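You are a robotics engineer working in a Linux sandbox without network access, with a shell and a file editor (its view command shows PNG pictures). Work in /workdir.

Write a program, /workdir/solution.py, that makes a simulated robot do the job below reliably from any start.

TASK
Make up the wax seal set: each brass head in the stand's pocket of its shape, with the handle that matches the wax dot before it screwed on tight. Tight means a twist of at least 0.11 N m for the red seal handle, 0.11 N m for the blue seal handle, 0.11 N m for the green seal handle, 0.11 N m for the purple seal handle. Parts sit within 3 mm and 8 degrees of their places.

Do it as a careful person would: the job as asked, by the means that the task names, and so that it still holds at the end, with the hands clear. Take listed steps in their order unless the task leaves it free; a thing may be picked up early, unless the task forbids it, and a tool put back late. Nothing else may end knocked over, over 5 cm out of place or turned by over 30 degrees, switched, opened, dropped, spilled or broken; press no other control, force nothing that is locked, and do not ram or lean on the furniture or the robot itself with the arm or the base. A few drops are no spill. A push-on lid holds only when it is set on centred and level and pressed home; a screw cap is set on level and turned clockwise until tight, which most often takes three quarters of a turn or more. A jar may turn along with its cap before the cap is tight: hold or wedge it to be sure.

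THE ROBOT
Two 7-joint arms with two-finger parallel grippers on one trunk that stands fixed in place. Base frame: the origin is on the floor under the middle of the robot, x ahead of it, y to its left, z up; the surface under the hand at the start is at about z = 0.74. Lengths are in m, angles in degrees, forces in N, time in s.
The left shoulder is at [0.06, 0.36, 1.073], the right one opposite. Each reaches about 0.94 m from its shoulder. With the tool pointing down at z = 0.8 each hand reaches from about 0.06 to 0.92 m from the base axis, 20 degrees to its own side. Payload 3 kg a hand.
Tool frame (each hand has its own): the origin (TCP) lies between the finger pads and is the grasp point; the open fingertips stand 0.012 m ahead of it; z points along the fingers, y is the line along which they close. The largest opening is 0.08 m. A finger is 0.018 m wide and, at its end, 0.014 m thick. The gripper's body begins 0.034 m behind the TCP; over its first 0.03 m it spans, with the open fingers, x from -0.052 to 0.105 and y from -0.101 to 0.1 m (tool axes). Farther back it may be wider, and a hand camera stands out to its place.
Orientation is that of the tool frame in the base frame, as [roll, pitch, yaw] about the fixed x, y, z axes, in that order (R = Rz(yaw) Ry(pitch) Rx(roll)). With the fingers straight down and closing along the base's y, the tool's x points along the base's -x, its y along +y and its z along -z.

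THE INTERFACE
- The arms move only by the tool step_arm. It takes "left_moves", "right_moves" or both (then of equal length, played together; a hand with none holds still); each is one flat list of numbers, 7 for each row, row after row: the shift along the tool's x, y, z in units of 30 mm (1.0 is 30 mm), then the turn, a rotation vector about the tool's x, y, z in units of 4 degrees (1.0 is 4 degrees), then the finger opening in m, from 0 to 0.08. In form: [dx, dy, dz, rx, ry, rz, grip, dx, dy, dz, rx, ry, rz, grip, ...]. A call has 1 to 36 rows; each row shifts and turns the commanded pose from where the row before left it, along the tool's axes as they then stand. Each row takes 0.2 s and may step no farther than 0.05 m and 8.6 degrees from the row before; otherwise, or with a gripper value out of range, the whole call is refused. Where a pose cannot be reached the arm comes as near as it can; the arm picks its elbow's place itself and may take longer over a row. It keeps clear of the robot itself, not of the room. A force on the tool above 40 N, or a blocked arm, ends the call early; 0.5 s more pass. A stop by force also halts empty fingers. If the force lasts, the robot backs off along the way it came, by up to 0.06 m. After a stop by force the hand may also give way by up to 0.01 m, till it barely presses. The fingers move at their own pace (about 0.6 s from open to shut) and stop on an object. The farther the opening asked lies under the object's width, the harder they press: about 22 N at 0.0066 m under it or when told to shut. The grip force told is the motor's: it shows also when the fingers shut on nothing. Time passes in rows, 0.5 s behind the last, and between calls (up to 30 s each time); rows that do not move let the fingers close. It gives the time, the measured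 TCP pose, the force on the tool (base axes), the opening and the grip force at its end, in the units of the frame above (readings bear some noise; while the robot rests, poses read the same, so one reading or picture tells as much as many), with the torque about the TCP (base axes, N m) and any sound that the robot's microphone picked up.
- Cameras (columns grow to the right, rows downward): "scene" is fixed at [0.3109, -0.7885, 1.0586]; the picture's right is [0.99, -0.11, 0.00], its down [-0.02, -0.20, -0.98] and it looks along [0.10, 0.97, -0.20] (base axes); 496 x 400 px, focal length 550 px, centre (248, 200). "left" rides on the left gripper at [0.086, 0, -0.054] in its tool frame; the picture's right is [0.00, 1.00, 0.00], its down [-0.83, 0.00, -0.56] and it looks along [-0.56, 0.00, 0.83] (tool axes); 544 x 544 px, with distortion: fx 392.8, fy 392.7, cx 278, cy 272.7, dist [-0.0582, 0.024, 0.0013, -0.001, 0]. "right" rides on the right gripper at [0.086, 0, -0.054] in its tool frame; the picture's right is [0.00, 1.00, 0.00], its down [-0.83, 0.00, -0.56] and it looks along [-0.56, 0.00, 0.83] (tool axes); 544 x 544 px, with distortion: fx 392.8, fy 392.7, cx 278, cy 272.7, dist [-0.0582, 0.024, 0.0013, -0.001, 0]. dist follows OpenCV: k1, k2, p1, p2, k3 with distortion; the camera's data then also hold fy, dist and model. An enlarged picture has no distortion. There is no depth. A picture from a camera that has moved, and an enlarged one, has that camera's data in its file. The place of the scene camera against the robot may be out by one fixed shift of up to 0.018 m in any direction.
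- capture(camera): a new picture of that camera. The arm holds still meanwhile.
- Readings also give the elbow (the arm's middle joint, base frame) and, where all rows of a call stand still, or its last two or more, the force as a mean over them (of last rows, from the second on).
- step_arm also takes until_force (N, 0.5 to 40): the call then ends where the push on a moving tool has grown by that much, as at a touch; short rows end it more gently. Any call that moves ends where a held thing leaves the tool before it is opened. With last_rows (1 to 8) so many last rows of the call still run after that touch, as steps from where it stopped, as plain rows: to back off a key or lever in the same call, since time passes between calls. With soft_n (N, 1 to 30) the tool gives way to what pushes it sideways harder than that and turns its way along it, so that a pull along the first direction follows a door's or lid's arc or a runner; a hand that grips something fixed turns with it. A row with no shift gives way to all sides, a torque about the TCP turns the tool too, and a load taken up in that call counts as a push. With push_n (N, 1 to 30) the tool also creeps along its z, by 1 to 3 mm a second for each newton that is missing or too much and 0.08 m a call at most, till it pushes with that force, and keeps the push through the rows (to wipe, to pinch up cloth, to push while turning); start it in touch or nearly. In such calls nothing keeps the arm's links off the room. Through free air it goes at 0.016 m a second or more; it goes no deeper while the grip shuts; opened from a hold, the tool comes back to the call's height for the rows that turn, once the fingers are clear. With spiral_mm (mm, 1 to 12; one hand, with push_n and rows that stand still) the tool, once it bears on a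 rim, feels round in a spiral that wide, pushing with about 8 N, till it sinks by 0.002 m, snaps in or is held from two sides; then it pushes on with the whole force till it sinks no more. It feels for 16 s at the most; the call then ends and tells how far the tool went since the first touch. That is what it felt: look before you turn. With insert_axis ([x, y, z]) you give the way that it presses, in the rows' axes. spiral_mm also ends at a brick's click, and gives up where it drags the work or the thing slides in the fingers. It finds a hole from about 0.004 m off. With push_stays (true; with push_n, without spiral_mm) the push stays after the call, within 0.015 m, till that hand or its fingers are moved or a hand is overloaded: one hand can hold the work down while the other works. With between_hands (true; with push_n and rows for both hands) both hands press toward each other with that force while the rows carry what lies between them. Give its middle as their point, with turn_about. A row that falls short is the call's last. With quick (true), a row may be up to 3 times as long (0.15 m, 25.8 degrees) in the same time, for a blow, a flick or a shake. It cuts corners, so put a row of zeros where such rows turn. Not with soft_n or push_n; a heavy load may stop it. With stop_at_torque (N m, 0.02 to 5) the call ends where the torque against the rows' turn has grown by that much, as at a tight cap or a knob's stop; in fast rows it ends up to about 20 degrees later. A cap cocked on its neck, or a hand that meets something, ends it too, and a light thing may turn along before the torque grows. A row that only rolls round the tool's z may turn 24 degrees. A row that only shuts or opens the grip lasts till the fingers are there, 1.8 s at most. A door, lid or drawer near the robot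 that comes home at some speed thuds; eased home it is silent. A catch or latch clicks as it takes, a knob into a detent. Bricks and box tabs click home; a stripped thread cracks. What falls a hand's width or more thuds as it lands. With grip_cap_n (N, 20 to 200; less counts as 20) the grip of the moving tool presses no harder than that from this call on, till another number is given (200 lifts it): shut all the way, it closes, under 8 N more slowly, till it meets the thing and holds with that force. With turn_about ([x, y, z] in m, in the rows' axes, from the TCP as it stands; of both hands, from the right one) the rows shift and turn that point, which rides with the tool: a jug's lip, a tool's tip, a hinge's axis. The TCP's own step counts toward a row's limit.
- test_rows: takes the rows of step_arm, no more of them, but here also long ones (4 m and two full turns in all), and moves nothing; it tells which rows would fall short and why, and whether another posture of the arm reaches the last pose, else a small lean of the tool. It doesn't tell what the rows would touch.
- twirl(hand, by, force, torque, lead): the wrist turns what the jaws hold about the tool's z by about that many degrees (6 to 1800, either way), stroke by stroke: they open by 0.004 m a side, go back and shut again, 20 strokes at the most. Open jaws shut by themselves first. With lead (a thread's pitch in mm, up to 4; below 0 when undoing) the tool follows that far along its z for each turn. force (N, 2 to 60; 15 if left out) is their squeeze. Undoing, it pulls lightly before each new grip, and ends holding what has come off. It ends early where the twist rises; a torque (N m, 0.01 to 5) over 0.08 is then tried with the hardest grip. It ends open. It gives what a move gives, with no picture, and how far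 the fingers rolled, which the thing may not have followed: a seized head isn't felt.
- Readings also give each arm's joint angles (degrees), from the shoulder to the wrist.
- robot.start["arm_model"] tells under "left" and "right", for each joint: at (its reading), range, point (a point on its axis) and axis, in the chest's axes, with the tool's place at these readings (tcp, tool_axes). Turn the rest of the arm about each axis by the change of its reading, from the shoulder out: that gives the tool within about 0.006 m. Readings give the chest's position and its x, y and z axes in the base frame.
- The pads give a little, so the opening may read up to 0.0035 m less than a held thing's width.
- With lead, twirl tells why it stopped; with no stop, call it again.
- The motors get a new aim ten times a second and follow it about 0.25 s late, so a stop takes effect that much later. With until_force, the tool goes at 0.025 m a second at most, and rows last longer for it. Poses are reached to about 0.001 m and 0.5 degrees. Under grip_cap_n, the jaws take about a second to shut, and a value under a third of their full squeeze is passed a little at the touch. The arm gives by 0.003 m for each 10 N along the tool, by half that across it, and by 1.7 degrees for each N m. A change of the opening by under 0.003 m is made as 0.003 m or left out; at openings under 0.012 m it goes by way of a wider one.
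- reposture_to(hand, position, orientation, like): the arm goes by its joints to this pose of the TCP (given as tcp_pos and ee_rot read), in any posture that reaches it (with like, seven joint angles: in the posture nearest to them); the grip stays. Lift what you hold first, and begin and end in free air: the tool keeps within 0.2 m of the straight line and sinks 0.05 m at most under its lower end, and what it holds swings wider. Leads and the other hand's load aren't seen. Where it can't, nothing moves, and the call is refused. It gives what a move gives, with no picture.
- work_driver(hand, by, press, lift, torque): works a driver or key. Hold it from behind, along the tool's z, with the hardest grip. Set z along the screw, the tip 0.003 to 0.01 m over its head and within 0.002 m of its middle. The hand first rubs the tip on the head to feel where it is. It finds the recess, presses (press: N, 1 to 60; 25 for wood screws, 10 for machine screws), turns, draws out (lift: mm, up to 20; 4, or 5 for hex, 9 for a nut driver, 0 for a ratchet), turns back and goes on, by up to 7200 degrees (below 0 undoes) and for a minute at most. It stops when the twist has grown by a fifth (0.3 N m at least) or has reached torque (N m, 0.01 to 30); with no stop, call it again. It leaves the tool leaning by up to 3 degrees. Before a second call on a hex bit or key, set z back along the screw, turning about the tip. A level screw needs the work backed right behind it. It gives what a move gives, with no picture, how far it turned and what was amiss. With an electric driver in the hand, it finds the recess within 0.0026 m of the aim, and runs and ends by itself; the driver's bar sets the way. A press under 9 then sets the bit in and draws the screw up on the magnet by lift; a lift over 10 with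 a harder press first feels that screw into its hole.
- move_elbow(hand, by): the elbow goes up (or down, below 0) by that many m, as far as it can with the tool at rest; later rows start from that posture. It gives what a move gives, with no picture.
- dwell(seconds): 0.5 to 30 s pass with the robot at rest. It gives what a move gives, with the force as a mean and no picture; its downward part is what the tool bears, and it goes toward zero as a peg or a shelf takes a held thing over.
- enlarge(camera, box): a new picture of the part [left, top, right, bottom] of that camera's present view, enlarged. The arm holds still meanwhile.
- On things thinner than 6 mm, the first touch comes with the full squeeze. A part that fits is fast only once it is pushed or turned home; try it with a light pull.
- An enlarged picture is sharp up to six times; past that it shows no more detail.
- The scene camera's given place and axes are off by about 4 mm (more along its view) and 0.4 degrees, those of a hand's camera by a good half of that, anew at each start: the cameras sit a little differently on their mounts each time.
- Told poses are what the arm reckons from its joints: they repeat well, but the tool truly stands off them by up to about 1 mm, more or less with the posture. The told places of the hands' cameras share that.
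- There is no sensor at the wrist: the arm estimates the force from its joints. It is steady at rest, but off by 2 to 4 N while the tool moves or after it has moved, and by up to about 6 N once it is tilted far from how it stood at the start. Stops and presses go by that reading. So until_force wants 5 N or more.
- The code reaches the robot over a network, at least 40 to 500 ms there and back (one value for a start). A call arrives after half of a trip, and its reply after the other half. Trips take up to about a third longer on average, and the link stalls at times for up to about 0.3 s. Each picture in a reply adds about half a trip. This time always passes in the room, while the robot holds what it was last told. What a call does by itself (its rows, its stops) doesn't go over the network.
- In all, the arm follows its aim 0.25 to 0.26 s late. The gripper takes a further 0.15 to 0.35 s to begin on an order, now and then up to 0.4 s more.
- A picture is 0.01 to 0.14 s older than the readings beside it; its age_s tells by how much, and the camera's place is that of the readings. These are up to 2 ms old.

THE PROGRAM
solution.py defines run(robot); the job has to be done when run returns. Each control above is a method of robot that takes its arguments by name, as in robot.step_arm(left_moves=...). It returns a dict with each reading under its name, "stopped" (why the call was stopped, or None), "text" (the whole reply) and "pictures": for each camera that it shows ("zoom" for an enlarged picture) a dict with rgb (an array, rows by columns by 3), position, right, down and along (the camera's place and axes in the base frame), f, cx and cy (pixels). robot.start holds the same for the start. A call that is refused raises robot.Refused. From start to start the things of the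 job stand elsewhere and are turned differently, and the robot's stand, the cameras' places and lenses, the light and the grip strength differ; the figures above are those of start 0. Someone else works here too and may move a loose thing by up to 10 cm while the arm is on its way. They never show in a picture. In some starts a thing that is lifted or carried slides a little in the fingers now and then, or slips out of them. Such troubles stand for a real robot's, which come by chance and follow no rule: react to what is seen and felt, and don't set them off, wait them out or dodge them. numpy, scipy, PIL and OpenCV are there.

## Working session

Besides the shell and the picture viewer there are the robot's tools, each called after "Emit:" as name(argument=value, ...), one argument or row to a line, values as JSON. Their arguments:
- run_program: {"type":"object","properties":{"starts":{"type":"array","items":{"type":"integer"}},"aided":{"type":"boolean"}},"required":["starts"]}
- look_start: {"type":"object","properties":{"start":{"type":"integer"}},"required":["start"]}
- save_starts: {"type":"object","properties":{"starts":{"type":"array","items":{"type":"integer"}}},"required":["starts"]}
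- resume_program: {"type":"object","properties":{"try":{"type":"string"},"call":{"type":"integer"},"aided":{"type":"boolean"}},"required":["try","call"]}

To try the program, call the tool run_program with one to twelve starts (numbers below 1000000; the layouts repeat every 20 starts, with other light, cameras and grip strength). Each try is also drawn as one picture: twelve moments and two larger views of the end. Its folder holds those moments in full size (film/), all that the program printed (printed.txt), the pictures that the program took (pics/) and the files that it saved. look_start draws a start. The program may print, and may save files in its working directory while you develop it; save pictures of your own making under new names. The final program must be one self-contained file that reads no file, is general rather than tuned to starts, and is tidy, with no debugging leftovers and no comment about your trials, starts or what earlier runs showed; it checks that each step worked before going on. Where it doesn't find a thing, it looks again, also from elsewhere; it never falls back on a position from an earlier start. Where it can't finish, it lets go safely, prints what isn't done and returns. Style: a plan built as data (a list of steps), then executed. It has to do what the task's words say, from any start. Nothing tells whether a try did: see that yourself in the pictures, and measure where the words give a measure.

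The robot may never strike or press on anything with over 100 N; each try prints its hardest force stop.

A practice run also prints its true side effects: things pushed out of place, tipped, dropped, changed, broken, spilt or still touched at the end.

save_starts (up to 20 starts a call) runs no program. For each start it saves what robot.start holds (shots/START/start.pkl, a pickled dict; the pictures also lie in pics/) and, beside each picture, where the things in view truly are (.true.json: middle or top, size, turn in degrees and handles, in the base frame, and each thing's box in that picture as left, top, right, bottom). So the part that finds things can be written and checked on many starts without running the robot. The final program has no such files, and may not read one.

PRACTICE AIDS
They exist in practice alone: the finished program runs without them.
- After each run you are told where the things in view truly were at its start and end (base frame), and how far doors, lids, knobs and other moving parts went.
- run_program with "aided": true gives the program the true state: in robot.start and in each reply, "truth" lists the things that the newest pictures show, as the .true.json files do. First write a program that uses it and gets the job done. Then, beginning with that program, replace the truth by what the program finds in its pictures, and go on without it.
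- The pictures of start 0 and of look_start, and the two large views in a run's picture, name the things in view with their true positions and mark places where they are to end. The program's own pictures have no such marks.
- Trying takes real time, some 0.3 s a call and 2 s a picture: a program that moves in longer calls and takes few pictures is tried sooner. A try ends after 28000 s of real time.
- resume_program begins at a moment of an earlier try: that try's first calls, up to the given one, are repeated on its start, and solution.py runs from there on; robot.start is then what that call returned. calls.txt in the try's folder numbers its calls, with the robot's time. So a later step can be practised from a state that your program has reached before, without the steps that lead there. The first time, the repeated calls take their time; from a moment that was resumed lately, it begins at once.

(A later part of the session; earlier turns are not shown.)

```bash
cd /workdir; cat runs/010*/printed.txt | cut -c1-700
```

```text
{'stopped': None, 'text': 'every row is in reach', 'every row is in reach': '', 'truth': [{'name': 'wax seal stand', 'centre': [0.48, 0.048, 0.762], 'size': [0.235, 0.08, 0.026], 'yaw': -86.0, 'tilt': 0, 'foot_top_z': [0.749, 0.775]}, {'name': 'square seal head', 'centre': [0.486, 0.132, 0.783], 'size': [0.023, 0.023, 0.03], 'yaw': 95.0, 'tilt': 0, 'foot_top_z': [0.768, 0.798]}, {'name': 'heart seal head', 'centre': [0.429, 0.202, 0.764], 'size': [0.031, 0.029, 0.03], 'yaw': -174.0, 'tilt': 0, 'foot_top_z': [0.749, 0.779]}, {'name': 'hexagon seal head', 'centre': [0.587, 0.085, 0.764], 'size': [0.029, 0.025, 0.03], 'yaw': -175.0, 'tilt': 0, 'foot_top_z': [0.749, 0.779]}, {'name': 'oval seal 
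{'stopped': None, 'text': 'right hand would fall short: row 2, 3 (row 2: the arm is stretched; short by 0.244 m and 0.0 degrees; no clear posture reaches the last pose from here)', 'right hand would fall short': 'row 2, 3 (row 2: the arm is stretched; short by 0.244 m and 0.0 degrees; no clear posture reaches the last pose from here)', 'truth': [{'name': 'wax seal stand', 'centre': [0.48, 0.048, 0.762], 'size': [0.235, 0.08, 0.026], 'yaw': -86.0, 'tilt': 0, 'foot_top_z': [0.749, 0.775]}, {'name': 'square seal head', 'centre': [0.486, 0.132, 0.783], 'size': [0.023, 0.023, 0.03], 'yaw': 95.0, 'tilt': 0, 'foot_top_z': [0.768, 0.798]}, {'name': 'heart seal head', 'centre': [0.429, 0.202, 0.764],
{'stopped': None, 'text': 'right hand would fall short: row 3, 4, 5 (row 3: joint 7 at its end (1 is at the shoulder); short by 0.0 m and 13.0 degrees; another posture of the arm reaches the last pose)', 'right hand would fall short': 'row 3, 4, 5 (row 3: joint 7 at its end (1 is at the shoulder); short by 0.0 m and 13.0 degrees; another posture of the arm reaches the last pose)', 'truth': [{'name': 'wax seal stand', 'centre': [0.48, 0.048, 0.762], 'size': [0.235, 0.08, 0.026], 'yaw': -86.0, 'tilt': 0, 'foot_top_z': [0.749, 0.775]}, {'name': 'square seal head', 'centre': [0.486, 0.132, 0.783], 'size': [0.023, 0.023, 0.03], 'yaw': 95.0, 'tilt': 0, 'foot_top_z': [0.768, 0.798]}, {'name': 'hear
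{'stopped': None, 'text': 'every row is in reach', 'every row is in reach': '', 'truth': [{'name': 'wax seal stand', 'centre': [0.48, 0.048, 0.762], 'size': [0.235, 0.08, 0.026], 'yaw': -86.0, 'tilt': 0, 'foot_top_z': [0.749, 0.775]}, {'name': 'square seal head', 'centre': [0.486, 0.132, 0.783], 'size': [0.023, 0.023, 0.03], 'yaw': 95.0, 'tilt': 0, 'foot_top_z': [0.768, 0.798]}, {'name': 'heart seal head', 'centre': [0.429, 0.202, 0.764], 'size': [0.031, 0.029, 0.03], 'yaw': -174.0, 'tilt': 0, 'foot_top_z': [0.749, 0.779]}, {'name': 'hexagon seal head', 'centre': [0.587, 0.085, 0.764], 'size': [0.029, 0.025, 0.03], 'yaw': -175.0, 'tilt': 0, 'foot_top_z': [0.749, 0.779]}, {'name': 'oval seal 
0.96 times; it has an f, cx and cy of its own {'position': array([0.402 , 0.134 , 0.9183]), 'right': array([0.0035, 1.    , 0.0019]), 'down': array([ 0.8261, -0.004 ,  0.5636]), 'along': array([ 0.5636, -0.0005, -0.8261]), 'f': 378.5, 'cx': 277.1, 'cy': 273.7, 'age_s': 0.051}
right go [0.4862 0.1315 0.863 ] err [-0.2 -0.3 -0.4] [-0.0998 -0.1002  0.1999] F [0.8, 0.8, 2.3] M [-0.08, 0.04, 0.05] op 0.0275 27.2 None t 72.3
    hov ([0.486, 0.131, 0.84], -176.0, 0) ([0.486, 0.132, 0.783], 95.0, 0) ([0.48, 0.048, 0.762], -86.0, 0)
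right go [0.4862 0.1315 0.851 ] err [-0.1 -0.3  8.3] [ 0.0002 -0.1     0.2   ] F [-0.2, -0.5, 3.0] M [0.06, -0.02, 0.01] op 0.0275 26.5 stopped in row 8 (right hand): the force on the tool changed by as much as was asked; the commanded pose now lies on the row's line, as far along as the tool got t 74.9
    touch ([0.486, 0.131, 0.836], -176.0, 1) ([0.485, 0.131, 0.783], 94.0, 1) ([0.48, 0.048, 0.762], -86.0, 0)
time_s: 74.9 | tcp_pos: [0.4861, 0.1312, 0.8593] | ee_rot: [180.0, 0.1, 179.8] | contact_force: [-0.2, -0.5, 3.0] | moment: [0.06, -0.02, 0.01] | opening: 0.0275 | grip_force: 26.5 | right joints allow a turn about the tool's z of: [100.0, -290.0] | stops so far: 1, the hardest at 40 N | stopped in row 8 (right hand): the force on the tool changed by as much as was asked; the commanded pose now lies on the row's line, as far along as the tool got
right go [0.4861 0.1312 0.8593] err [0.  0.1 0. ] [-0.0003 -0.1    -0.3   ] F [0.3, -0.2, 2.7] M [-0.07, 0.03, -0.05] op 0.0406 0.1 None t 76.7
    open ([0.485, 0.131, 0.836], -176.0, 0) ([0.485, 0.131, 0.783], 94.0, 0) ([0.48, 0.048, 0.762], -86.0, 0)
[0.4858, 0.1313, 0.8591] [180.0, 0.0, 27.6] -134.1 [0.14, 0.06, 0.06] [0.9, -1.3, 2.2] 0.0406 None 79.5 1.6
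[0.4859, 0.1312, 0.8591] [-180.0, 0.0, 27.2] -133.7 [0.24, 0.07, 0.12] [1.4, -1.2, 2.9] 0.0275 None 80.9 1.1
[0.486, 0.1319, 0.8574] [-179.7, -0.1, 111.0] 117.1 [-0.14, 0.06, 0.12] [-0.6, 0.8, 1.9] 0.0272 None 84.0 4.3
[0.4857, 0.1312, 0.8579] [179.8, -0.1, 27.7] -134.3 [-0.3, 0.04, 0.0] [0.3, 2.4, 1.5] 0.0403 None 87.7 3.2
    s0 ([0.485, 0.131, 0.835], -92.0, 0) ([0.485, 0.131, 0.783], 91.0, 0) ([0.48, 0.048, 0.762], -86.0, 0)
[0.4863, 0.1317, 0.8578] [179.8, 0.0, 27.2] -133.9 [-0.07, -0.05, 0.0] [0.1, 1.5, 2.5] 0.0275 None 89.4 1.2
[0.4858, 0.1315, 0.8563] [-179.8, -0.1, 111.2] 116.0 [0.12, -0.02, 0.13] [-0.8, -1.8, 2.8] 0.0275 None 94.1 5.9
[0.4859, 0.132, 0.8568] [179.9, 0.0, 27.6] -134.9 [-0.13, 0.12, 0.08] [0.7, 0.3, 1.7] 0.0394 None 97.8 2.7
    s1 ([0.485, 0.131, 0.834], -7.0, 0) ([0.485, 0.131, 0.783], 91.0, 0) ([0.48, 0.048, 0.762], -86.0, 0)
[0.4862, 0.1319, 0.8563] [179.9, 0.1, 27.1] -134.5 [-0.04, 0.13, 0.07] [0.8, 0.5, 2.4] 0.0275 None 99.3 0.9
[0.4865, 0.1311, 0.8553] [-179.7, -0.2, 110.9] 115.4 [-0.01, 0.13, 0.01] [-2.8, 1.4, 1.2] 0.0275 None 102.4 3.6
[0.4863, 0.1313, 0.8557] [179.7, -0.2, 27.6] -135.0 [-0.1, 0.01, 0.01] [0.4, 0.3, 1.0] 0.0403 None 106.1 2.5
    s2 ([0.486, 0.131, 0.833], 76.0, 0) ([0.486, 0.131, 0.783], 94.0, 0) ([0.48, 0.048, 0.762], -86.0, 0)
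[0.4861, 0.1314, 0.8557] [179.7, -0.2, 27.1] -134.6 [0.0, 0.17, 0.08] [1.0, 0.0, 1.4] 0.0269 None 107.8 1.1
[0.486, 0.1317, 0.8541] [-179.5, -0.1, 111.0] 115.0 [-0.19, 0.14, -0.06] [-1.6, 1.1, 0.7] 0.0269 None 110.9 4.0
[0.4859, 0.132, 0.8543] [179.9, -0.1, 27.7] -135.4 [0.03, -0.09, 0.03] [-0.1, 0.2, 1.6] 0.04 None 114.6 2.6
    s3 ([0.486, 0.131, 0.832], 160.0, 0) ([0.486, 0.131, 0.783], 91.0, 0) ([0.48, 0.048, 0.762], -86.0, 0)
[0.4857, 0.1315, 0.8541] [179.9, -0.1, 27.2] -135.0 [-0.02, -0.01, 0.08] [0.6, 0.2, 1.4] 0.0269 None 116.3 1.3
[0.4855, 0.1321, 0.8524] [-180.0, 0.4, 110.9] 115.3 [-0.04, 0.28, 0.1] [0.5, 1.0, 2.0] 0.0269 None 119.4 4.2
[0.4852, 0.1321, 0.8529] [179.9, -0.1, 27.5] -135.3 [-0.15, 0.05, 0.03] [0.9, 1.3, 0.7] 0.0397 None 123.1 2.7
    s4 ([0.486, 0.131, 0.831], -115.0, 0) ([0.486, 0.131, 0.783], 92.0, 0) ([0.481, 0.048, 0.762], -86.0, 0)
[0.4856, 0.1318, 0.8527] [-180.0, 0.0, 27.0] -134.9 [-0.1, 0.04, 0.14] [0.8, 0.9, 0.8] 0.0272 None 124.9 1.2
[0.4858, 0.1311, 0.8519] [-179.9, -0.3, 111.0] 114.4 [0.1, 0.03, 0.07] [0.3, 0.1, 1.9] 0.0272 None 128.0 4.1
[0.4865, 0.1308, 0.8515] [179.8, -0.2, 27.4] -135.3 [-0.06, 0.07, -0.02] [0.8, 0.0, 1.2] 0.0403 None 131.9 2.7
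    s5 ([0.486, 0.131, 0.83], -31.0, 0) ([0.486, 0.131, 0.783], 93.0, 0) ([0.481, 0.048, 0.762], -86.0, 0)
[0.4863, 0.1312, 0.8517] [179.9, -0.2, 27.2] -135.0 [0.03, 0.06, 0.04] [0.3, 0.3, 1.8] 0.0275 None 133.5 1.2
[0.4863, 0.1314, 0.8506] [-179.9, 0.0, 111.2] 114.3 [-0.04, 0.1, 0.12] [0.1, 1.4, 2.0] 0.0275 None 136.6 4.0
[0.4859, 0.132, 0.8512] [179.9, -0.1, 27.4] -135.2 [-0.11, 0.01, -0.02] [0.1, 0.5, 1.7] 0.0406 None 140.4 2.6
    s6 ([0.486, 0.131, 0.829], 53.0, 0) ([0.486, 0.131, 0.783], 93.0, 0) ([0.481, 0.048, 0.762], -86.0, 0)
[0.4862, 0.1315, 0.8512] [179.9, -0.1, 27.0] -135.0 [0.01, 0.06, 0.01] [0.2, 0.6, 2.1] 0.0275 None 142.0 1.2
[0.4866, 0.1316, 0.8501] [179.9, 0.3, 157.0] 73.2 [0.13, 0.07, 0.12] [3.7, -3.0, 2.6] 0.0266 stopped in row 12 (right hand): the torque grew by the amount asked; the commanded pose is now the measured one 145.4 4.2
time_s: 145.4 | tcp_pos: [0.4866, 0.1316, 0.8501] | ee_rot: [179.9, 0.3, 157.0] | contact_force: [3.7, -3.0, 2.6] | moment: [0.13, 0.07, 0.12] | opening: 0.0266 | grip_force: 27.1 | right joints allow a turn about the tool's z of: [80.0, -310.0] | stops so far: 1, the hardest at 40 N | stopped in row 12 (right hand): the torque grew by the amount asked; the commanded pose is now the measured one
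    end ([0.485, 0.132, 0.829], -158.0, 1) ([0.486, 0.132, 0.783], 97.0, 1) ([0.481, 0.048, 0.762], -86.0, 0)
```

```bash
cd /workdir && ls && cat dev/base.py && cat dev/mont.py && ls runs v
```

```text
dev
pics
runs
shots
show.py
solution.py
start0
v
import numpy as np, pickle, time
from scipy.spatial.transform import Rotation as Rot
np.set_printoptions(precision=4,suppress=True,linewidth=200)
def down(yaw=0.,tilt=0.):
    return Rot.from_euler('z',yaw,degrees=True).as_matrix()@np.diag([-1.,1,-1])@Rot.from_euler('y',tilt,degrees=True).as_matrix()
class B:
    def __init__(s,robot):
        s.r=robot; s.last=robot.start; s.grip={h:robot.start[h+'_opening'] for h in('left','right')}; s.shots=[]
        s.grip={h:min(0.08,v) for h,v in s.grip.items()}; s.cmd={h:s.pose(h) for h in s.grip}
    def pose(s,h):
        return np.array(s.last[h+'_tcp_pos']),Rot.from_euler('xyz',s.last[h+'_ee_rot'],degrees=True).as_matrix()
    def call(s,name,**k):
        t=time.time(); r=getattr(s.r,name)(**k)
        if 'left_tcp_pos' in r: s.last=r
        return r
    def rows(s,h,p,R,grip,step=0.03,turn=7.):
        p0,R0=s.cmd[h]; rv=Rot.from_matrix(R0.T@R).as_rotvec(degrees=True)
        n=max(1,int(np.ceil(max(np.linalg.norm(p-p0)/step,np.linalg.norm(rv)/turn))))
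        out=[];Rc=R0
        for i in range(n):
            out+= list(Rc.T@(p-p0)/n/0.03)+list(rv/n/4)+[grip]
            Rc=Rc@Rot.from_rotvec(rv/n,degrees=True).as_matrix()
        return [float(x) for x in out]
    def go(s,h,p,R=None,grip=None,step=0.03,turn=7.,**k):
        if R is None:R=s.cmd[h][1]
        if grip is not None:s.grip[h]=grip
        p=np.array(p,float)
        rows=s.rows(h,p,R,s.grip[h],step,turn)
        for i in range(0,len(rows),7*36):
            r=s.call('step_arm',**{h+'_moves':rows[i:i+7*36]},**k)
            if r['stopped']:break
        q,Q=s.pose(h); s.cmd[h]=(q,Q) if r['stopped'] or 'push_n' in k or 'soft_n' in k else (p,R)
        print(h,'go',p,'err',(q-p)*1e3,Rot.from_matrix(R.T@Q).as_rotvec(degrees=True),'F',r[h+'_contact_force'],'M',r[h+'_moment'],'op',r[h+'_opening'],r[h+'_grip_force'],r['stopped'],'t',r['time_s'])
        return r
    def keep(s,r,tag):
        s.shots.append((tag,r))
    def zoom(s,h,P,half,tag=''):
        p,R=s.pose(h); c=p+R@[0.086,0,-0.054]; d=R.T@(np.array(P)-c)
        x=d[1];y=d@[-0.8264,0,-0.563];z=d@[-0.563,0,0.8264]
        u=278+392.8*x/z;v=272.7+392.8*y/z;w=392.8*half/z
        r=s.call('enlarge',camera=h,box=[int(max(0,u-w)),int(max(0,v-w)),int(min(543,u+w)),int(min(543,v+w))]); s.keep(r,tag); return r
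    def save(s,n='shots.pkl'):
        pickle.dump(s.shots,open(n,'wb'))
def truth(r,name):
    for t in r['truth']:
        if name in t['name']: return t
def szoom(b,P,half,tag):
    c=b.r.start['pictures']['scene'] if 'scene' in b.r.start['pictures'] else SC
    d=np.array(P)-c['position'];z=d@c['along'];u=c['cx']+c['f']*(d@c['right'])/z;v=c['cy']+c['f']*(d@c['down'])/z;w=c['f']*half/z
    b.keep(b.call('enlarge',camera='scene',box=[int(max(0,u-w)),int(max(0,v-w)),int(min(495,u+w)),int(min(399,v+w))]),tag)
def fine(b,h,p,R,n=3,**k):
    for i in range(n):
        b.go(h,p,R,**k)
        if np.linalg.norm(b.pose(h)[0]-p)<0.0004:break

def brief(r,h):
    o='left' if h=='right' else 'right'
    print(' | '.join(l for l in r['text'].split('\n') if not l.startswith((o,'chest',h+'_elbow',h+'_joint'))).replace(h+'_',''))
import pickle as _p
SC=_p.load(open('/workdir/shots/12/start.pkl','rb'))['pictures']['scene']
import cv2,numpy as np
def mont(ims,cols,path,size=None,labels=None):
    out=[]
    for i,im in enumerate(ims):
        if im.ndim==2: im=np.dstack([im]*3)
        im=np.ascontiguousarray(im[...,::-1]).astype(np.uint8)
        S=size or 544
        k=S/max(im.shape[:2]); im=cv2.resize(im,None,fx=k,fy=k,interpolation=cv2.INTER_AREA)
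        im=cv2.copyMakeBorder(im[:S,:S],0,max(0,S-im.shape[0]),0,max(0,S-im.shape[1]),0)
        if labels: cv2.putText(im,str(labels[i]),(4,16),0,0.5,(0,0,255),1,cv2.LINE_AA)
        out.append(im)
    while len(out)%cols: out.append(np.zeros_like(out[0]))
    cv2.imwrite(path,np.vstack([np.hstack(out[i:i+cols]) for i in range(0,len(out),cols)]))
import pickle
def load(run,name='shots.pkl'):
    import glob
    S=pickle.load(open(glob.glob(f'/workdir/runs/{run}*/{name}')[0],'rb'))
    D={}
    for t,r in S:
        for c,p in r['pictures'].items():
            p=dict(p); p['r']={k:v for k,v in r.items() if k!='pictures'}; D[t]=p
    return D
runs:
002_start0
003_start12
004_start12
005_start12
006_start12
007_start12
008_start12
009_start12
010_start12

v:
a.png
b.png
g0.png
g1.png
g2.png
g3.png
g4.png
```

```bash
cd /workdir && cat dev/m2.py && cat dev/m3.py && cat dev/m4.py && cat show.py && cat solution.py
```

```text
import sys; sys.path.insert(0,'dev')
from mont import *
from scipy import ndimage as ndi
from scipy.optimize import least_squares
from scipy.spatial.transform import Rotation as Rot
np.set_printoptions(precision=2,suppress=True,linewidth=200)
def tw(x):
    T=np.eye(4);T[:3,:3]=Rot.from_rotvec(x[3:],degrees=True).as_matrix();T[:3,3]=x[:3];return T
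def camT(p):
    T=np.eye(4);R=np.c_[p['right'],p['down'],p['along']];u,_,v=np.linalg.svd(R);T[:3,:3]=u@v;T[:3,3]=p['position']*1e3;return T
def proj(p,M,P):
    Q=P@M[:3,:3].T+M[:3,3];return Q[:,:2]/Q[:,2:]*p['f']+[p['cx']-.5,p['cy']-.5]
def ring(r,z,n=32):
    a=np.arange(n)*2*np.pi/n;return np.c_[r*np.cos(a),r*np.sin(a),np.full(n,z)]
def prism(P,z0,z1): return np.r_[np.c_[P,np.full(len(P),z0)],np.c_[P,np.full(len(P),z1)]]
def inside(h,q):
    e=np.roll(h,-1,0)-h;n=np.c_[e[:,1],-e[:,0]];n/=np.linalg.norm(n,axis=1)[:,None]+1e-9
    return (q@n.T-(h*n).sum(1)).max(1)
def outline(p,M,parts,step=4,inter=False):
    off=np.cumsum([0]+[len(x) for x in parts]);uv=proj(p,M,np.vstack(parts));H=[]
    for i in range(len(parts)):
        H.append(off[i]+cv2.convexHull(uv[off[i]:off[i+1]].astype(np.float32),returnPoints=False,clockwise=False)[:,0])
    A=[];
    for i,h in enumerate(H):
        a,b=h,np.roll(h,-1);L=np.linalg.norm(uv[b]-uv[a],axis=1);c=np.r_[0,np.cumsum(L)];s=np.arange(step/2,c[-1],step);k=np.searchsorted(c,s)-1;t=(s-c[k])/L[k]
        a,b=a[k],b[k];e=(uv[b]-uv[a])/L[k][:,None];n=np.c_[e[:,1],-e[:,0]];q=uv[a]+t[:,None]*(uv[b]-uv[a]);ok=(q>8).all(1)&(q<np.array(p['rgb'].shape[1::-1])-8).all(1)
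        for j,g in enumerate(H):
            if j!=i: ok&=inside(uv[g],q+2*n)>0
        A.append(np.c_[a,b,t,q,n][ok])
    return np.vstack(A)
def search(p,q,n,reach,feat):
    s=np.arange(-reach-4,reach+5);X=(q[:,None]+s[None,:,None]*n[:,None]).astype(np.float32)
    c=cv2.remap(p['sm'],X[...,0],X[...,1],cv2.INTER_LINEAR,borderMode=cv2.BORDER_REPLICATE);F=feat(c)
    g=np.linalg.norm(c[:,2:]-c[:,:-2],axis=2)[:,2:-2]*np.clip(F[:,:-6]-F[:,6:],0,.3)
    k=(g[:,1:-1]*np.exp(-.5*(s[4:-4]/reach)**2)).argmax(1)+1;i=np.arange(len(q));a,b,d=g[i,k-1],g[i,k],g[i,k+1]
    return s[3:-3][k]+np.clip(.5*(a-d)/np.minimum(a-2*b+d,-1e-6),-.5,.5),b>1
brass=lambda c:np.log((np.minimum(c[...,0],c[...,1]*1.2)+8)/(c[...,2]+8))
def sym(P): P=np.array(P).reshape(-1,2); return np.r_[P,P[-2:0:-1]*[1,-1]]
def ngon(n,a,b,ph=0): t=(np.arange(n)+ph)*2*np.pi/n; return np.c_[a*np.cos(t),b*np.sin(t)]
def headparts(n,g):
    hb,r1,r2,hc,rs,ht,rt,ch=g[:8]
    if n=='square':P=[ngon(4,g[8]*2**.5,g[8]*2**.5,.5)]
    if n=='hexagon':P=[ngon(6,g[9],g[9])]
    if n=='oval':P=[ngon(14,g[10],g[11])]
    if n=='heart':
        h=np.r_[[[0,g[12]]],g[14:26].reshape(-1,2),[[0,g[13]]]];P=[h,h*[-1,1]]
    return [prism(x,0,hb) for x in P]+[np.r_[ring(r1,hb),ring(r2,hc)],np.r_[ring(rs,hc),ring(rs,ht-ch),ring(rt,ht)]]
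if __name__=='__main__':
    D=load('003');D0=load('002')
    g0=np.array([16,8,7,20,4,30,2.8,1.2,11.5,14.4,16.5,11.2,-14.5,10, 8.3,-6.9,14,0.9,15.4,6.9,12.6,12.4,7.7,14.2,2.9,12.8])
    objs=[('heart',[429,202,749,0,0,-174]),('oval',[533,385,749,0,0,8]),('hexagon',[587,85,749,0,0,-175]),('square',[576,143,749,0,0,127]),('oval',[615,242,749,0,0,159]),('heart',[451,262,749,0,0,-81])]
    T0=[tw(np.array(o[1],float)) for o in objs]
    V=[(i,0,D[t]) for i in range(4) for t in D if t.startswith(objs[i][0])]+[(i,1,D0[objs[i][0]+c]) for i in (4,5) for c in 'abc']
    for n,c,d in (('square',[683,167,751.5],121+0),('hexagon',[670,46,752.5],171)):
        d=np.radians(-29 if n=='square' else -9);z=np.array([np.cos(d),np.sin(d),0]);T=np.eye(4);T[:3,:3]=np.c_[np.cross([0,0,1],z),[0,0,1],z];T[:3,3]=np.array(c)-15*z
        objs.append((n,0));T0.append(T);V+=[(len(objs)-1,1,D0[n[:2 if n=='square' else 3]+c]) for c in 'abc']
    for _,_,p in V:p['sm']=cv2.GaussianBlur(p['rgb'].astype(np.float32),(0,0),1);p['T']=camT(p)
    ng=len(g0);no=len(objs);x=np.zeros(ng+12+6*no+6*len(V))
    sig=np.r_[np.full(ng,2.),[3,3,3,.3,.3,.3]*2,[2,2,.3,.1,.1,3]*(no-2),[2,2,2,3,3,3]*2,[.3,.3,.3,.03,.03,.03]*len(V)]
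    def M(x,k):
        i,c,p=V[k];b=ng+12+6*no+6*k
        return np.linalg.inv(p['T']@tw(x[ng+6*c:ng+6*c+6])@tw(x[b:b+6]))@T0[i]@tw(x[ng+12+6*i:ng+18+6*i])
    for it,reach in enumerate((45,30,20,12,8,5,4,3,3)):
        C=[]
        for k,(i,c,p) in enumerate(V):
            A=outline(p,M(x,k),headparts(objs[i][0],g0+x[:ng]));o,ok=search(p,A[:,3:5],A[:,5:7],reach,brass);A=A[ok];C.append((A[:,0].astype(int),A[:,1].astype(int),A[:,2:3],A[:,5:7],(A[:,3:5]*A[:,5:7]).sum(1)+o[ok]))
        def res1(x,k):
            a,b,t,n,d=C[k];P=np.vstack(headparts(objs[V[k][0]][0],g0+x[:ng]));return (proj(V[k][2],M(x,k),P[a]*(1-t)+P[b]*t)*n).sum(1)-d
        for _ in range(3):
            sg=sig.copy()
            if it<3: sg[:ng]=0.01
            H=np.diag(1/sg**2);G=x/sg**2;rr=[]
            for k,(i,c,p) in enumerate(V):
                idx=np.r_[np.arange(ng),ng+6*c+np.arange(6),ng+12+6*i+np.arange(6),ng+12+6*no+6*k+np.arange(6)];r=res1(x,k);J=[]
                for j in idx: y=x.copy();y[j]+=1e-3;J.append((res1(y,k)-r)/1e-3)
                J=np.array(J).T;w=1/(1+(r/(reach/4))**2)/(reach/2)**2;H[np.ix_(idx,idx)]+=J.T@(J*w[:,None]);G[idx]+=J.T@(w*r);rr.append(np.median(abs(r)))
            x-=np.linalg.solve(H,G)
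    print(np.array(rr));print('geom',g0+x[:ng]);print('delta',x[ng:ng+12]);print(x[ng+12:ng+12+6*no].reshape(-1,6));print('views',x[ng+12+6*no:].reshape(-1,6).std(0))
import sys; sys.path.insert(0,'dev')
from m2 import *
def offs(P,c):
    e=np.roll(P,-1,0)-P;n=np.c_[e[:,1],-e[:,0]];n/=np.linalg.norm(n,axis=1)[:,None];m=np.roll(n,1,0);return P+c*(n+m)/(1+(n*m).sum(1))[:,None]
h=np.array([[0,-15.71],[8.66,-7.49],[14.44,.32],[15.66,6.59],[12.85,12.23],[7.81,14.1],[3.11,12.53],[0,9.14]])/1.011
SH=[ngon(4,11.5*2**.5,11.5*2**.5,.5),np.r_[h,h[-2:0:-1]*[-1,1]],ngon(6,14.5,14.5),ngon(14,16.5,11.23)]
def polys(g):
    ct,cl,zs,zf,pitch,y,L,W,hy=g[:9];out=[]
    for i,P in enumerate(SH):
        out.append([np.c_[offs(P,c)+[(i-1.5)*pitch,y+hy*(i==1)],np.full(len(P),z)] for c,z in((ct,0),(cl,zs),(cl,zf))])
    out.append([np.array([[L-4,-W,0],[L,-W+4,0],[L,W-4,0],[L-4,W,0],[-L+4,W,0],[-L,W-4,0],[-L,-W+4,0],[-L+4,-W,0]])])
    return out
def samples(p,M,G,step=4):
    A=[];o=0;cam=np.linalg.inv(M)[:3,3]
    for gi,grp in enumerate(G):
        U=[proj(p,M,P) for P in grp]
        for i,uv in enumerate(U):
            a=np.arange(len(uv));b=np.roll(a,-1);L=np.linalg.norm(uv[b]-uv[a],axis=1);c=np.r_[0,np.cumsum(L)];s=np.arange(step/2,c[-1],step);k=np.searchsorted(c,s)-1;t=(s-c[k])/L[k]
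            a,b=a[k],b[k];e=(uv[b]-uv[a])/L[k][:,None];n=-np.c_[e[:,1],-e[:,0]];q=uv[a]+t[:,None]*(uv[b]-uv[a]);ok=(q>8).all(1)&(q<np.array(p['rgb'].shape[1::-1])-8).all(1)
            for j,g in enumerate(U):
                if j!=i: ok&=np.array([cv2.pointPolygonTest(g.astype(np.float32),tuple(x),False)>0 for x in q])
            if gi==4:
                P=grp[0];E=P[b]-P[a];ok&=(((cam-P[a])[:,0]*E[:,1]-(cam-P[a])[:,1]*E[:,0])<0)&(np.linalg.norm(E,axis=1)>10);n=-n;ok&=(np.arange(len(ok))%3==0)
                n=-n
            A.append(np.c_[a+o,b+o,t,q,n*(-1 if gi==4 else 1)][ok]);o+=len(uv)
    return np.vstack(A)
if __name__=='__main__':
    D=load('003');D0=load('002')
    g0=np.array([1.2,.7,-1.5,-8,55,9,117.5,40,0.]);ng=9
    T0=[tw(np.array(o,float)) for o in([480,48,775,0,0,-86],[478,-16,775,0,0,-102])]
    V=[(0,D[t]) for t in D if t[0]=='p' or t.startswith('stand')]+[(1,D0[t]) for t in D0 if t[0]=='p' or t=='stand']
    for _,p in V:p['sm']=cv2.GaussianBlur(p['rgb'].astype(np.float32),(0,0),1);p['T']=camT(p);p['f0']=p['f']
    grp={};vi=[grp.setdefault(tuple(np.round(p['position'],3)),len(grp)) for _,p in V]
    x=np.zeros(ng+26+6*len(grp));sig=np.r_[[.5,.5,.5,2,.5,2,.3,.3,1],[3,3,6,.3,.3,.3,2]*2,[1,1,1,.2,.2,1]*2,[.2,.2,.2,.03,.03,.03]*len(grp)]
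    def M(x,k):
        c,p=V[k];b=ng+26+6*vi[k];p['f']=p['f0']*(1+x[ng+7*c+6]/100)
        return np.linalg.inv(p['T']@tw(x[ng+7*c:ng+7*c+6])@tw(x[b:b+6]))@T0[c]@tw(x[ng+14+6*c:ng+20+6*c])
    feat=lambda c:np.log(c[...,1]+10)
    for it,reach in enumerate((40,30,20,12,8,5,4,3,3)):
        C=[]
        for k,(c,p) in enumerate(V):
            A=samples(p,M(x,k),polys(g0+x[:ng]));o,ok=search(p,A[:,3:5],A[:,5:7],reach if p['f']>900 else max(3,reach//3),feat);A=A[ok];C.append((A[:,0].astype(int),A[:,1].astype(int),A[:,2:3],A[:,5:7],(A[:,3:5]*A[:,5:7]).sum(1)+o[ok]))
        def res1(x,k):
            a,b,t,n,d=C[k];P=np.vstack(sum(polys(g0+x[:ng]),[]));m=M(x,k);return (proj(V[k][1],m,P[a]*(1-t)+P[b]*t)*n).sum(1)-d
        for _ in range(3):
            sg=sig.copy()
            if it<2: sg[:ng]=0.01
            H=np.diag(1/sg**2);G=x/sg**2;rr=[]
            for k,(c,p) in enumerate(V):
                idx=np.r_[np.arange(ng),ng+7*c+np.arange(7),ng+14+6*c+np.arange(6),ng+26+6*vi[k]+np.arange(6)];r=res1(x,k);J=[]
                for j in idx: y=x.copy();y[j]+=1e-3;J.append((res1(y,k)-r)/1e-3)
                J=np.array(J).T;w=1/(1+(r/(reach/4))**2)/(reach/2)**2;H[np.ix_(idx,idx)]+=J.T@(J*w[:,None]);G[idx]+=J.T@(w*r);rr.append(np.median(abs(r)))
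            x-=np.linalg.solve(H,G)
    print(np.array(rr));print('geom',g0+x[:ng]);print('delta',x[ng:ng+14]);print(x[ng+14:ng+26].reshape(-1,6));print('views',x[ng+26:].reshape(-1,6))
    ims=[]
    for k in (0,2,8,14,21,25):
        p=V[k][1];im=p['rgb'].copy()
        for q in samples(p,M(x,k),polys(g0+x[:ng]))[:,3:5]: cv2.circle(im,tuple(np.round(q).astype(int)),1,(255,0,255),-1)
        ims.append(im)
    mont(ims,3,'v/a.png',450)
import sys; sys.path.insert(0,'dev')
from m2 import *
D=load('003');D0=load('002')
dl=[tw(np.array([-0.08,1.52,2.09,0.16,0.2,-0.2])),tw(np.array([-3.06,1.34,2.09,0.04,-0.09,0]))]
g0=np.array([[8,0],[8,13],[7.4,14],[8.4,17],[6.2,22],[5.8,26],[7.5,33],[10.5,43],[13,53],[14,62],[13.2,69],[10.5,74.5],[6,78],[1,79]],float)
def parts(g):
    g=g.reshape(-1,2);R=[ring(r,z,24) for r,z in g]
    return [np.vstack(R[a:b+1]) for a,b in((0,1),(2,4),(4,5),(5,6),(6,7),(7,13))]
T0=[tw(np.array(o,float)) for o in([487,-219,759.7,0,0,0],[459,-301,760.8,0,0,0])]
V=[(0,D['blue']),(0,D['blue2']),(1,D0['blue'])]
for _,p in V:p['sm']=cv2.GaussianBlur(p['rgb'].astype(np.float32),(0,0),1);p['T']=camT(p)
ng=g0.size;x=np.zeros(ng+12);sig=np.r_[np.tile([1,1],len(g0)),[1,1,.2,.05,.05,.01]*2];sig[1]=.01;sig[ng-1]=.1
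M=lambda x,k:np.linalg.inv(V[k][1]['T']@dl[V[k][0]])@T0[V[k][0]]@tw(x[ng+6*V[k][0]:][:6])
blue=lambda c:np.log((c[...,2]+8)/(np.maximum(c[...,0],c[...,1])+8))
gold=lambda c:np.log((c[...,0]+8)/(c[...,2]+8))
for it,reach in enumerate((20,12,8,6,5,4,3,3)):
    C=[]
    for k,(c,p) in enumerate(V):
        A=outline(p,M(x,k),parts(g0.ravel()+x[:ng]),3);o,ok=search(p,A[:,3:5],A[:,5:7],reach,blue);o2,ok2=search(p,A[:,3:5],A[:,5:7],reach,gold);f=A[:,0]<48;o[f]=o2[f];ok[f]=ok2[f];A=A[ok];C.append((A[:,0].astype(int),A[:,1].astype(int),A[:,2:3],A[:,5:7],(A[:,3:5]*A[:,5:7]).sum(1)+o[ok]))
    def res(x):
        P=np.vstack(parts(g0.ravel()+x[:ng]));return np.concatenate([(proj(V[k][1],M(x,k),P[a]*(1-t)+P[b]*t)*n).sum(1)-d for k,(a,b,t,n,d) in enumerate(C)])
    for _ in range(3):
        r=res(x);J=np.array([(res(x+1e-3*e)-r)/1e-3 for e in np.eye(len(x))]).T;w=1/(1+(r/(reach/4))**2)/(reach/2)**2
        x-=np.linalg.solve(np.diag(1/sig**2)+J.T@(J*w[:,None]),x/sig**2+J.T@(w*r))
print(np.median(abs(r)));print((g0+x[:ng].reshape(-1,2)).T,x[ng:])
ims=[]
for k in range(3):
    p=V[k][1];im=p['rgb'].copy()
    for q in outline(p,M(x,k),parts(g0.ravel()+x[:ng]))[:,3:5]: cv2.circle(im,tuple(np.round(q).astype(int)),1,(255,0,255),-1)
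    ims.append(im[:,120:420])
cv2.imwrite('v/a.png',np.hstack(ims)[...,::-1])
import json,glob,pickle
for s in range(20):
    T={}
    for c in ['scene','left','right']:
        for t in json.load(open(f'shots/{s}/pics/000_{c}.true.json'))['things']:
            T.setdefault((t['name'],tuple(t['centre'])),[t,''])
            if 'box' in t: T[(t['name'],tuple(t['centre']))][1]+=c[0]
    d=pickle.load(open(f'shots/{s}/start.pkl','rb'))
    print('---',s,d['left_tcp_pos'],d['right_tcp_pos'],d['chest position'],d['pictures']['scene']['position'],d['pictures']['scene']['along'])
    for (n,_),(t,c) in sorted(T.items()):
        if any(w in n for w in ['seal','holder','project mat']):
            print('  ',n.ljust(22),t['centre'],t['size'],t['yaw'],t['tilt'],t['foot_top_z'],c, {k:v for k,v in t.items() if k not in ['name','centre','size','yaw','tilt','foot_top_z','box']} or '')
import numpy as np, pickle, time
from scipy.spatial.transform import Rotation as Rot
np.set_printoptions(precision=4,suppress=True,linewidth=200)
def down(yaw=0.,tilt=0.):
    return Rot.from_euler('z',yaw,degrees=True).as_matrix()@np.diag([-1.,1,-1])@Rot.from_euler('y',tilt,degrees=True).as_matrix()
class B:
    def __init__(s,robot):
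        s.r=robot; s.last=robot.start; s.grip={h:robot.start[h+'_opening'] for h in('left','right')}; s.shots=[]
        s.grip={h:min(0.08,v) for h,v in s.grip.items()}; s.cmd={h:s.pose(h) for h in s.grip}
    def pose(s,h):
        return np.array(s.last[h+'_tcp_pos']),Rot.from_euler('xyz',s.last[h+'_ee_rot'],degrees=True).as_matrix()
    def call(s,name,**k):
        t=time.time(); r=getattr(s.r,name)(**k)
        if 'left_tcp_pos' in r: s.last=r
        return r
    def rows(s,h,p,R,grip,step=0.03,turn=7.):
        p0,R0=s.cmd[h]; rv=Rot.from_matrix(R0.T@R).as_rotvec(degrees=True)
        n=max(1,int(np.ceil(max(np.linalg.norm(p-p0)/step,np.linalg.norm(rv)/turn))))
        out=[];Rc=R0
        for i in range(n):
            out+= list(Rc.T@(p-p0)/n/0.03)+list(rv/n/4)+[grip]
            Rc=Rc@Rot.from_rotvec(rv/n,degrees=True).as_matrix()
        return [float(x) for x in out]
    def go(s,h,p,R=None,grip=None,step=0.03,turn=7.,**k):
        if R is None:R=s.cmd[h][1]
        if grip is not None:s.grip[h]=grip
        p=np.array(p,float)
        rows=s.rows(h,p,R,s.grip[h],step,turn)
        for i in range(0,len(rows),7*36):
            r=s.call('step_arm',**{h+'_moves':rows[i:i+7*36]},**k)
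            if r['stopped']:break
        q,Q=s.pose(h); s.cmd[h]=(q,Q) if r['stopped'] or 'push_n' in k or 'soft_n' in k else (p,R)
        print(h,'go',p,'err',(q-p)*1e3,Rot.from_matrix(R.T@Q).as_rotvec(degrees=True),'F',r[h+'_contact_force'],'M',r[h+'_moment'],'op',r[h+'_opening'],r[h+'_grip_force'],r['stopped'],'t',r['time_s'])
        return r
    def keep(s,r,tag):
        s.shots.append((tag,r))
    def zoom(s,h,P,half,tag=''):
        p,R=s.pose(h); c=p+R@[0.086,0,-0.054]; d=R.T@(np.array(P)-c)
        x=d[1];y=d@[-0.8264,0,-0.563];z=d@[-0.563,0,0.8264]
        u=278+392.8*x/z;v=272.7+392.8*y/z;w=392.8*half/z
        r=s.call('enlarge',camera=h,box=[int(max(0,u-w)),int(max(0,v-w)),int(min(543,u+w)),int(min(543,v+w))]); s.keep(r,tag); return r
    def save(s,n='shots.pkl'):
        pickle.dump(s.shots,open(n,'wb'))
def truth(r,name):
    for t in r['truth']:
        if name in t['name']: return t
def szoom(b,P,half,tag):
    c=b.r.start['pictures']['scene'] if 'scene' in b.r.start['pictures'] else SC
    d=np.array(P)-c['position'];z=d@c['along'];u=c['cx']+c['f']*(d@c['right'])/z;v=c['cy']+c['f']*(d@c['down'])/z;w=c['f']*half/z
    b.keep(b.call('enlarge',camera='scene',box=[int(max(0,u-w)),int(max(0,v-w)),int(min(495,u+w)),int(min(399,v+w))]),tag)
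def fine(b,h,p,R,n=3,**k):
    for i in range(n):
        b.go(h,p,R,**k)
        if np.linalg.norm(b.pose(h)[0]-p)<0.0004:break

def brief(r,h):
    o='left' if h=='right' else 'right'
    print(' | '.join(l for l in r['text'].split('\n') if not l.startswith((o,'chest',h+'_elbow',h+'_joint'))).replace(h+'_',''))
import pickle as _p
SC=_p.load(open('/workdir/shots/12/start.pkl','rb'))['pictures']['scene']
def tr(b,n):
    t=truth(b.last,n);return t and (t['centre'],t['yaw'],t['tilt'])
def run(robot):
    b=B(robot);h='right';R=down(0);b.grip[h]=0
    K=np.array([0.4862,0.1315,0.768])
    def look(tag):
        b.zoom(h,K+[0,0,0.04],0.04,tag+'h');print('   ',tag,tr(b,'red'),tr(b,'square'),tr(b,'stand'))
    for rows in ([0,0,-1,0,0,0,0.],[0,0,-3,0,0,0,0, -15,0,0,0,0,0,0, 0,0,0,0,0,10,0],[0,0,-3,0,0,0,0]+[0,0,0,0,0,15,0]*4,[0,0,-3,0,0,0,0,0,0,0,0,15,0,0]):
        t=time.time();r=robot.test_rows(right_moves=rows);print({k:v for k,v in r.items()},time.time()-t)
    r=b.call('enlarge',camera='right',box=[0,0,544,544]);print(r['text'],{k:v for k,v in r['pictures']['zoom'].items() if k!='rgb'});b.keep(r,'full')
    b.go(h,K+[0,0,0.03+0.063+0.002],R);look('hov')
    r=b.go(h,K+[0,0,0.02+0.063],R,step=0.001,until_force=5);look('touch');brief(r,h)
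    b.go(h,b.pose(h)[0],R,grip=0.04);look('open')
    def call(rows,**k):
        t=time.time();r=b.call('step_arm',right_moves=rows,**k);print(r['right_tcp_pos'],r['right_ee_rot'],r['right_joint angles'][6],r['right_moment'],r['right_contact_force'],r['right_opening'],r['stopped'],r['time_s'],round(time.time()-t,1));return r
    call([0,0,0,0,0,-5.75,0.04]*9)
    for i in range(9):
        call([0,0,0,0,0,0,0.0])
        r=call([0,0,1.25*23/360/30,0,0,5.75,0.0]*12,stop_at_torque=0.2)
        if r['stopped']:break
        call([0,0,0,0,0,0,0.04]+[0,0,0,0,0,-5.75,0.04]*12);look('s%d'%i)
    brief(r,h);look('end')
    b.save()
```

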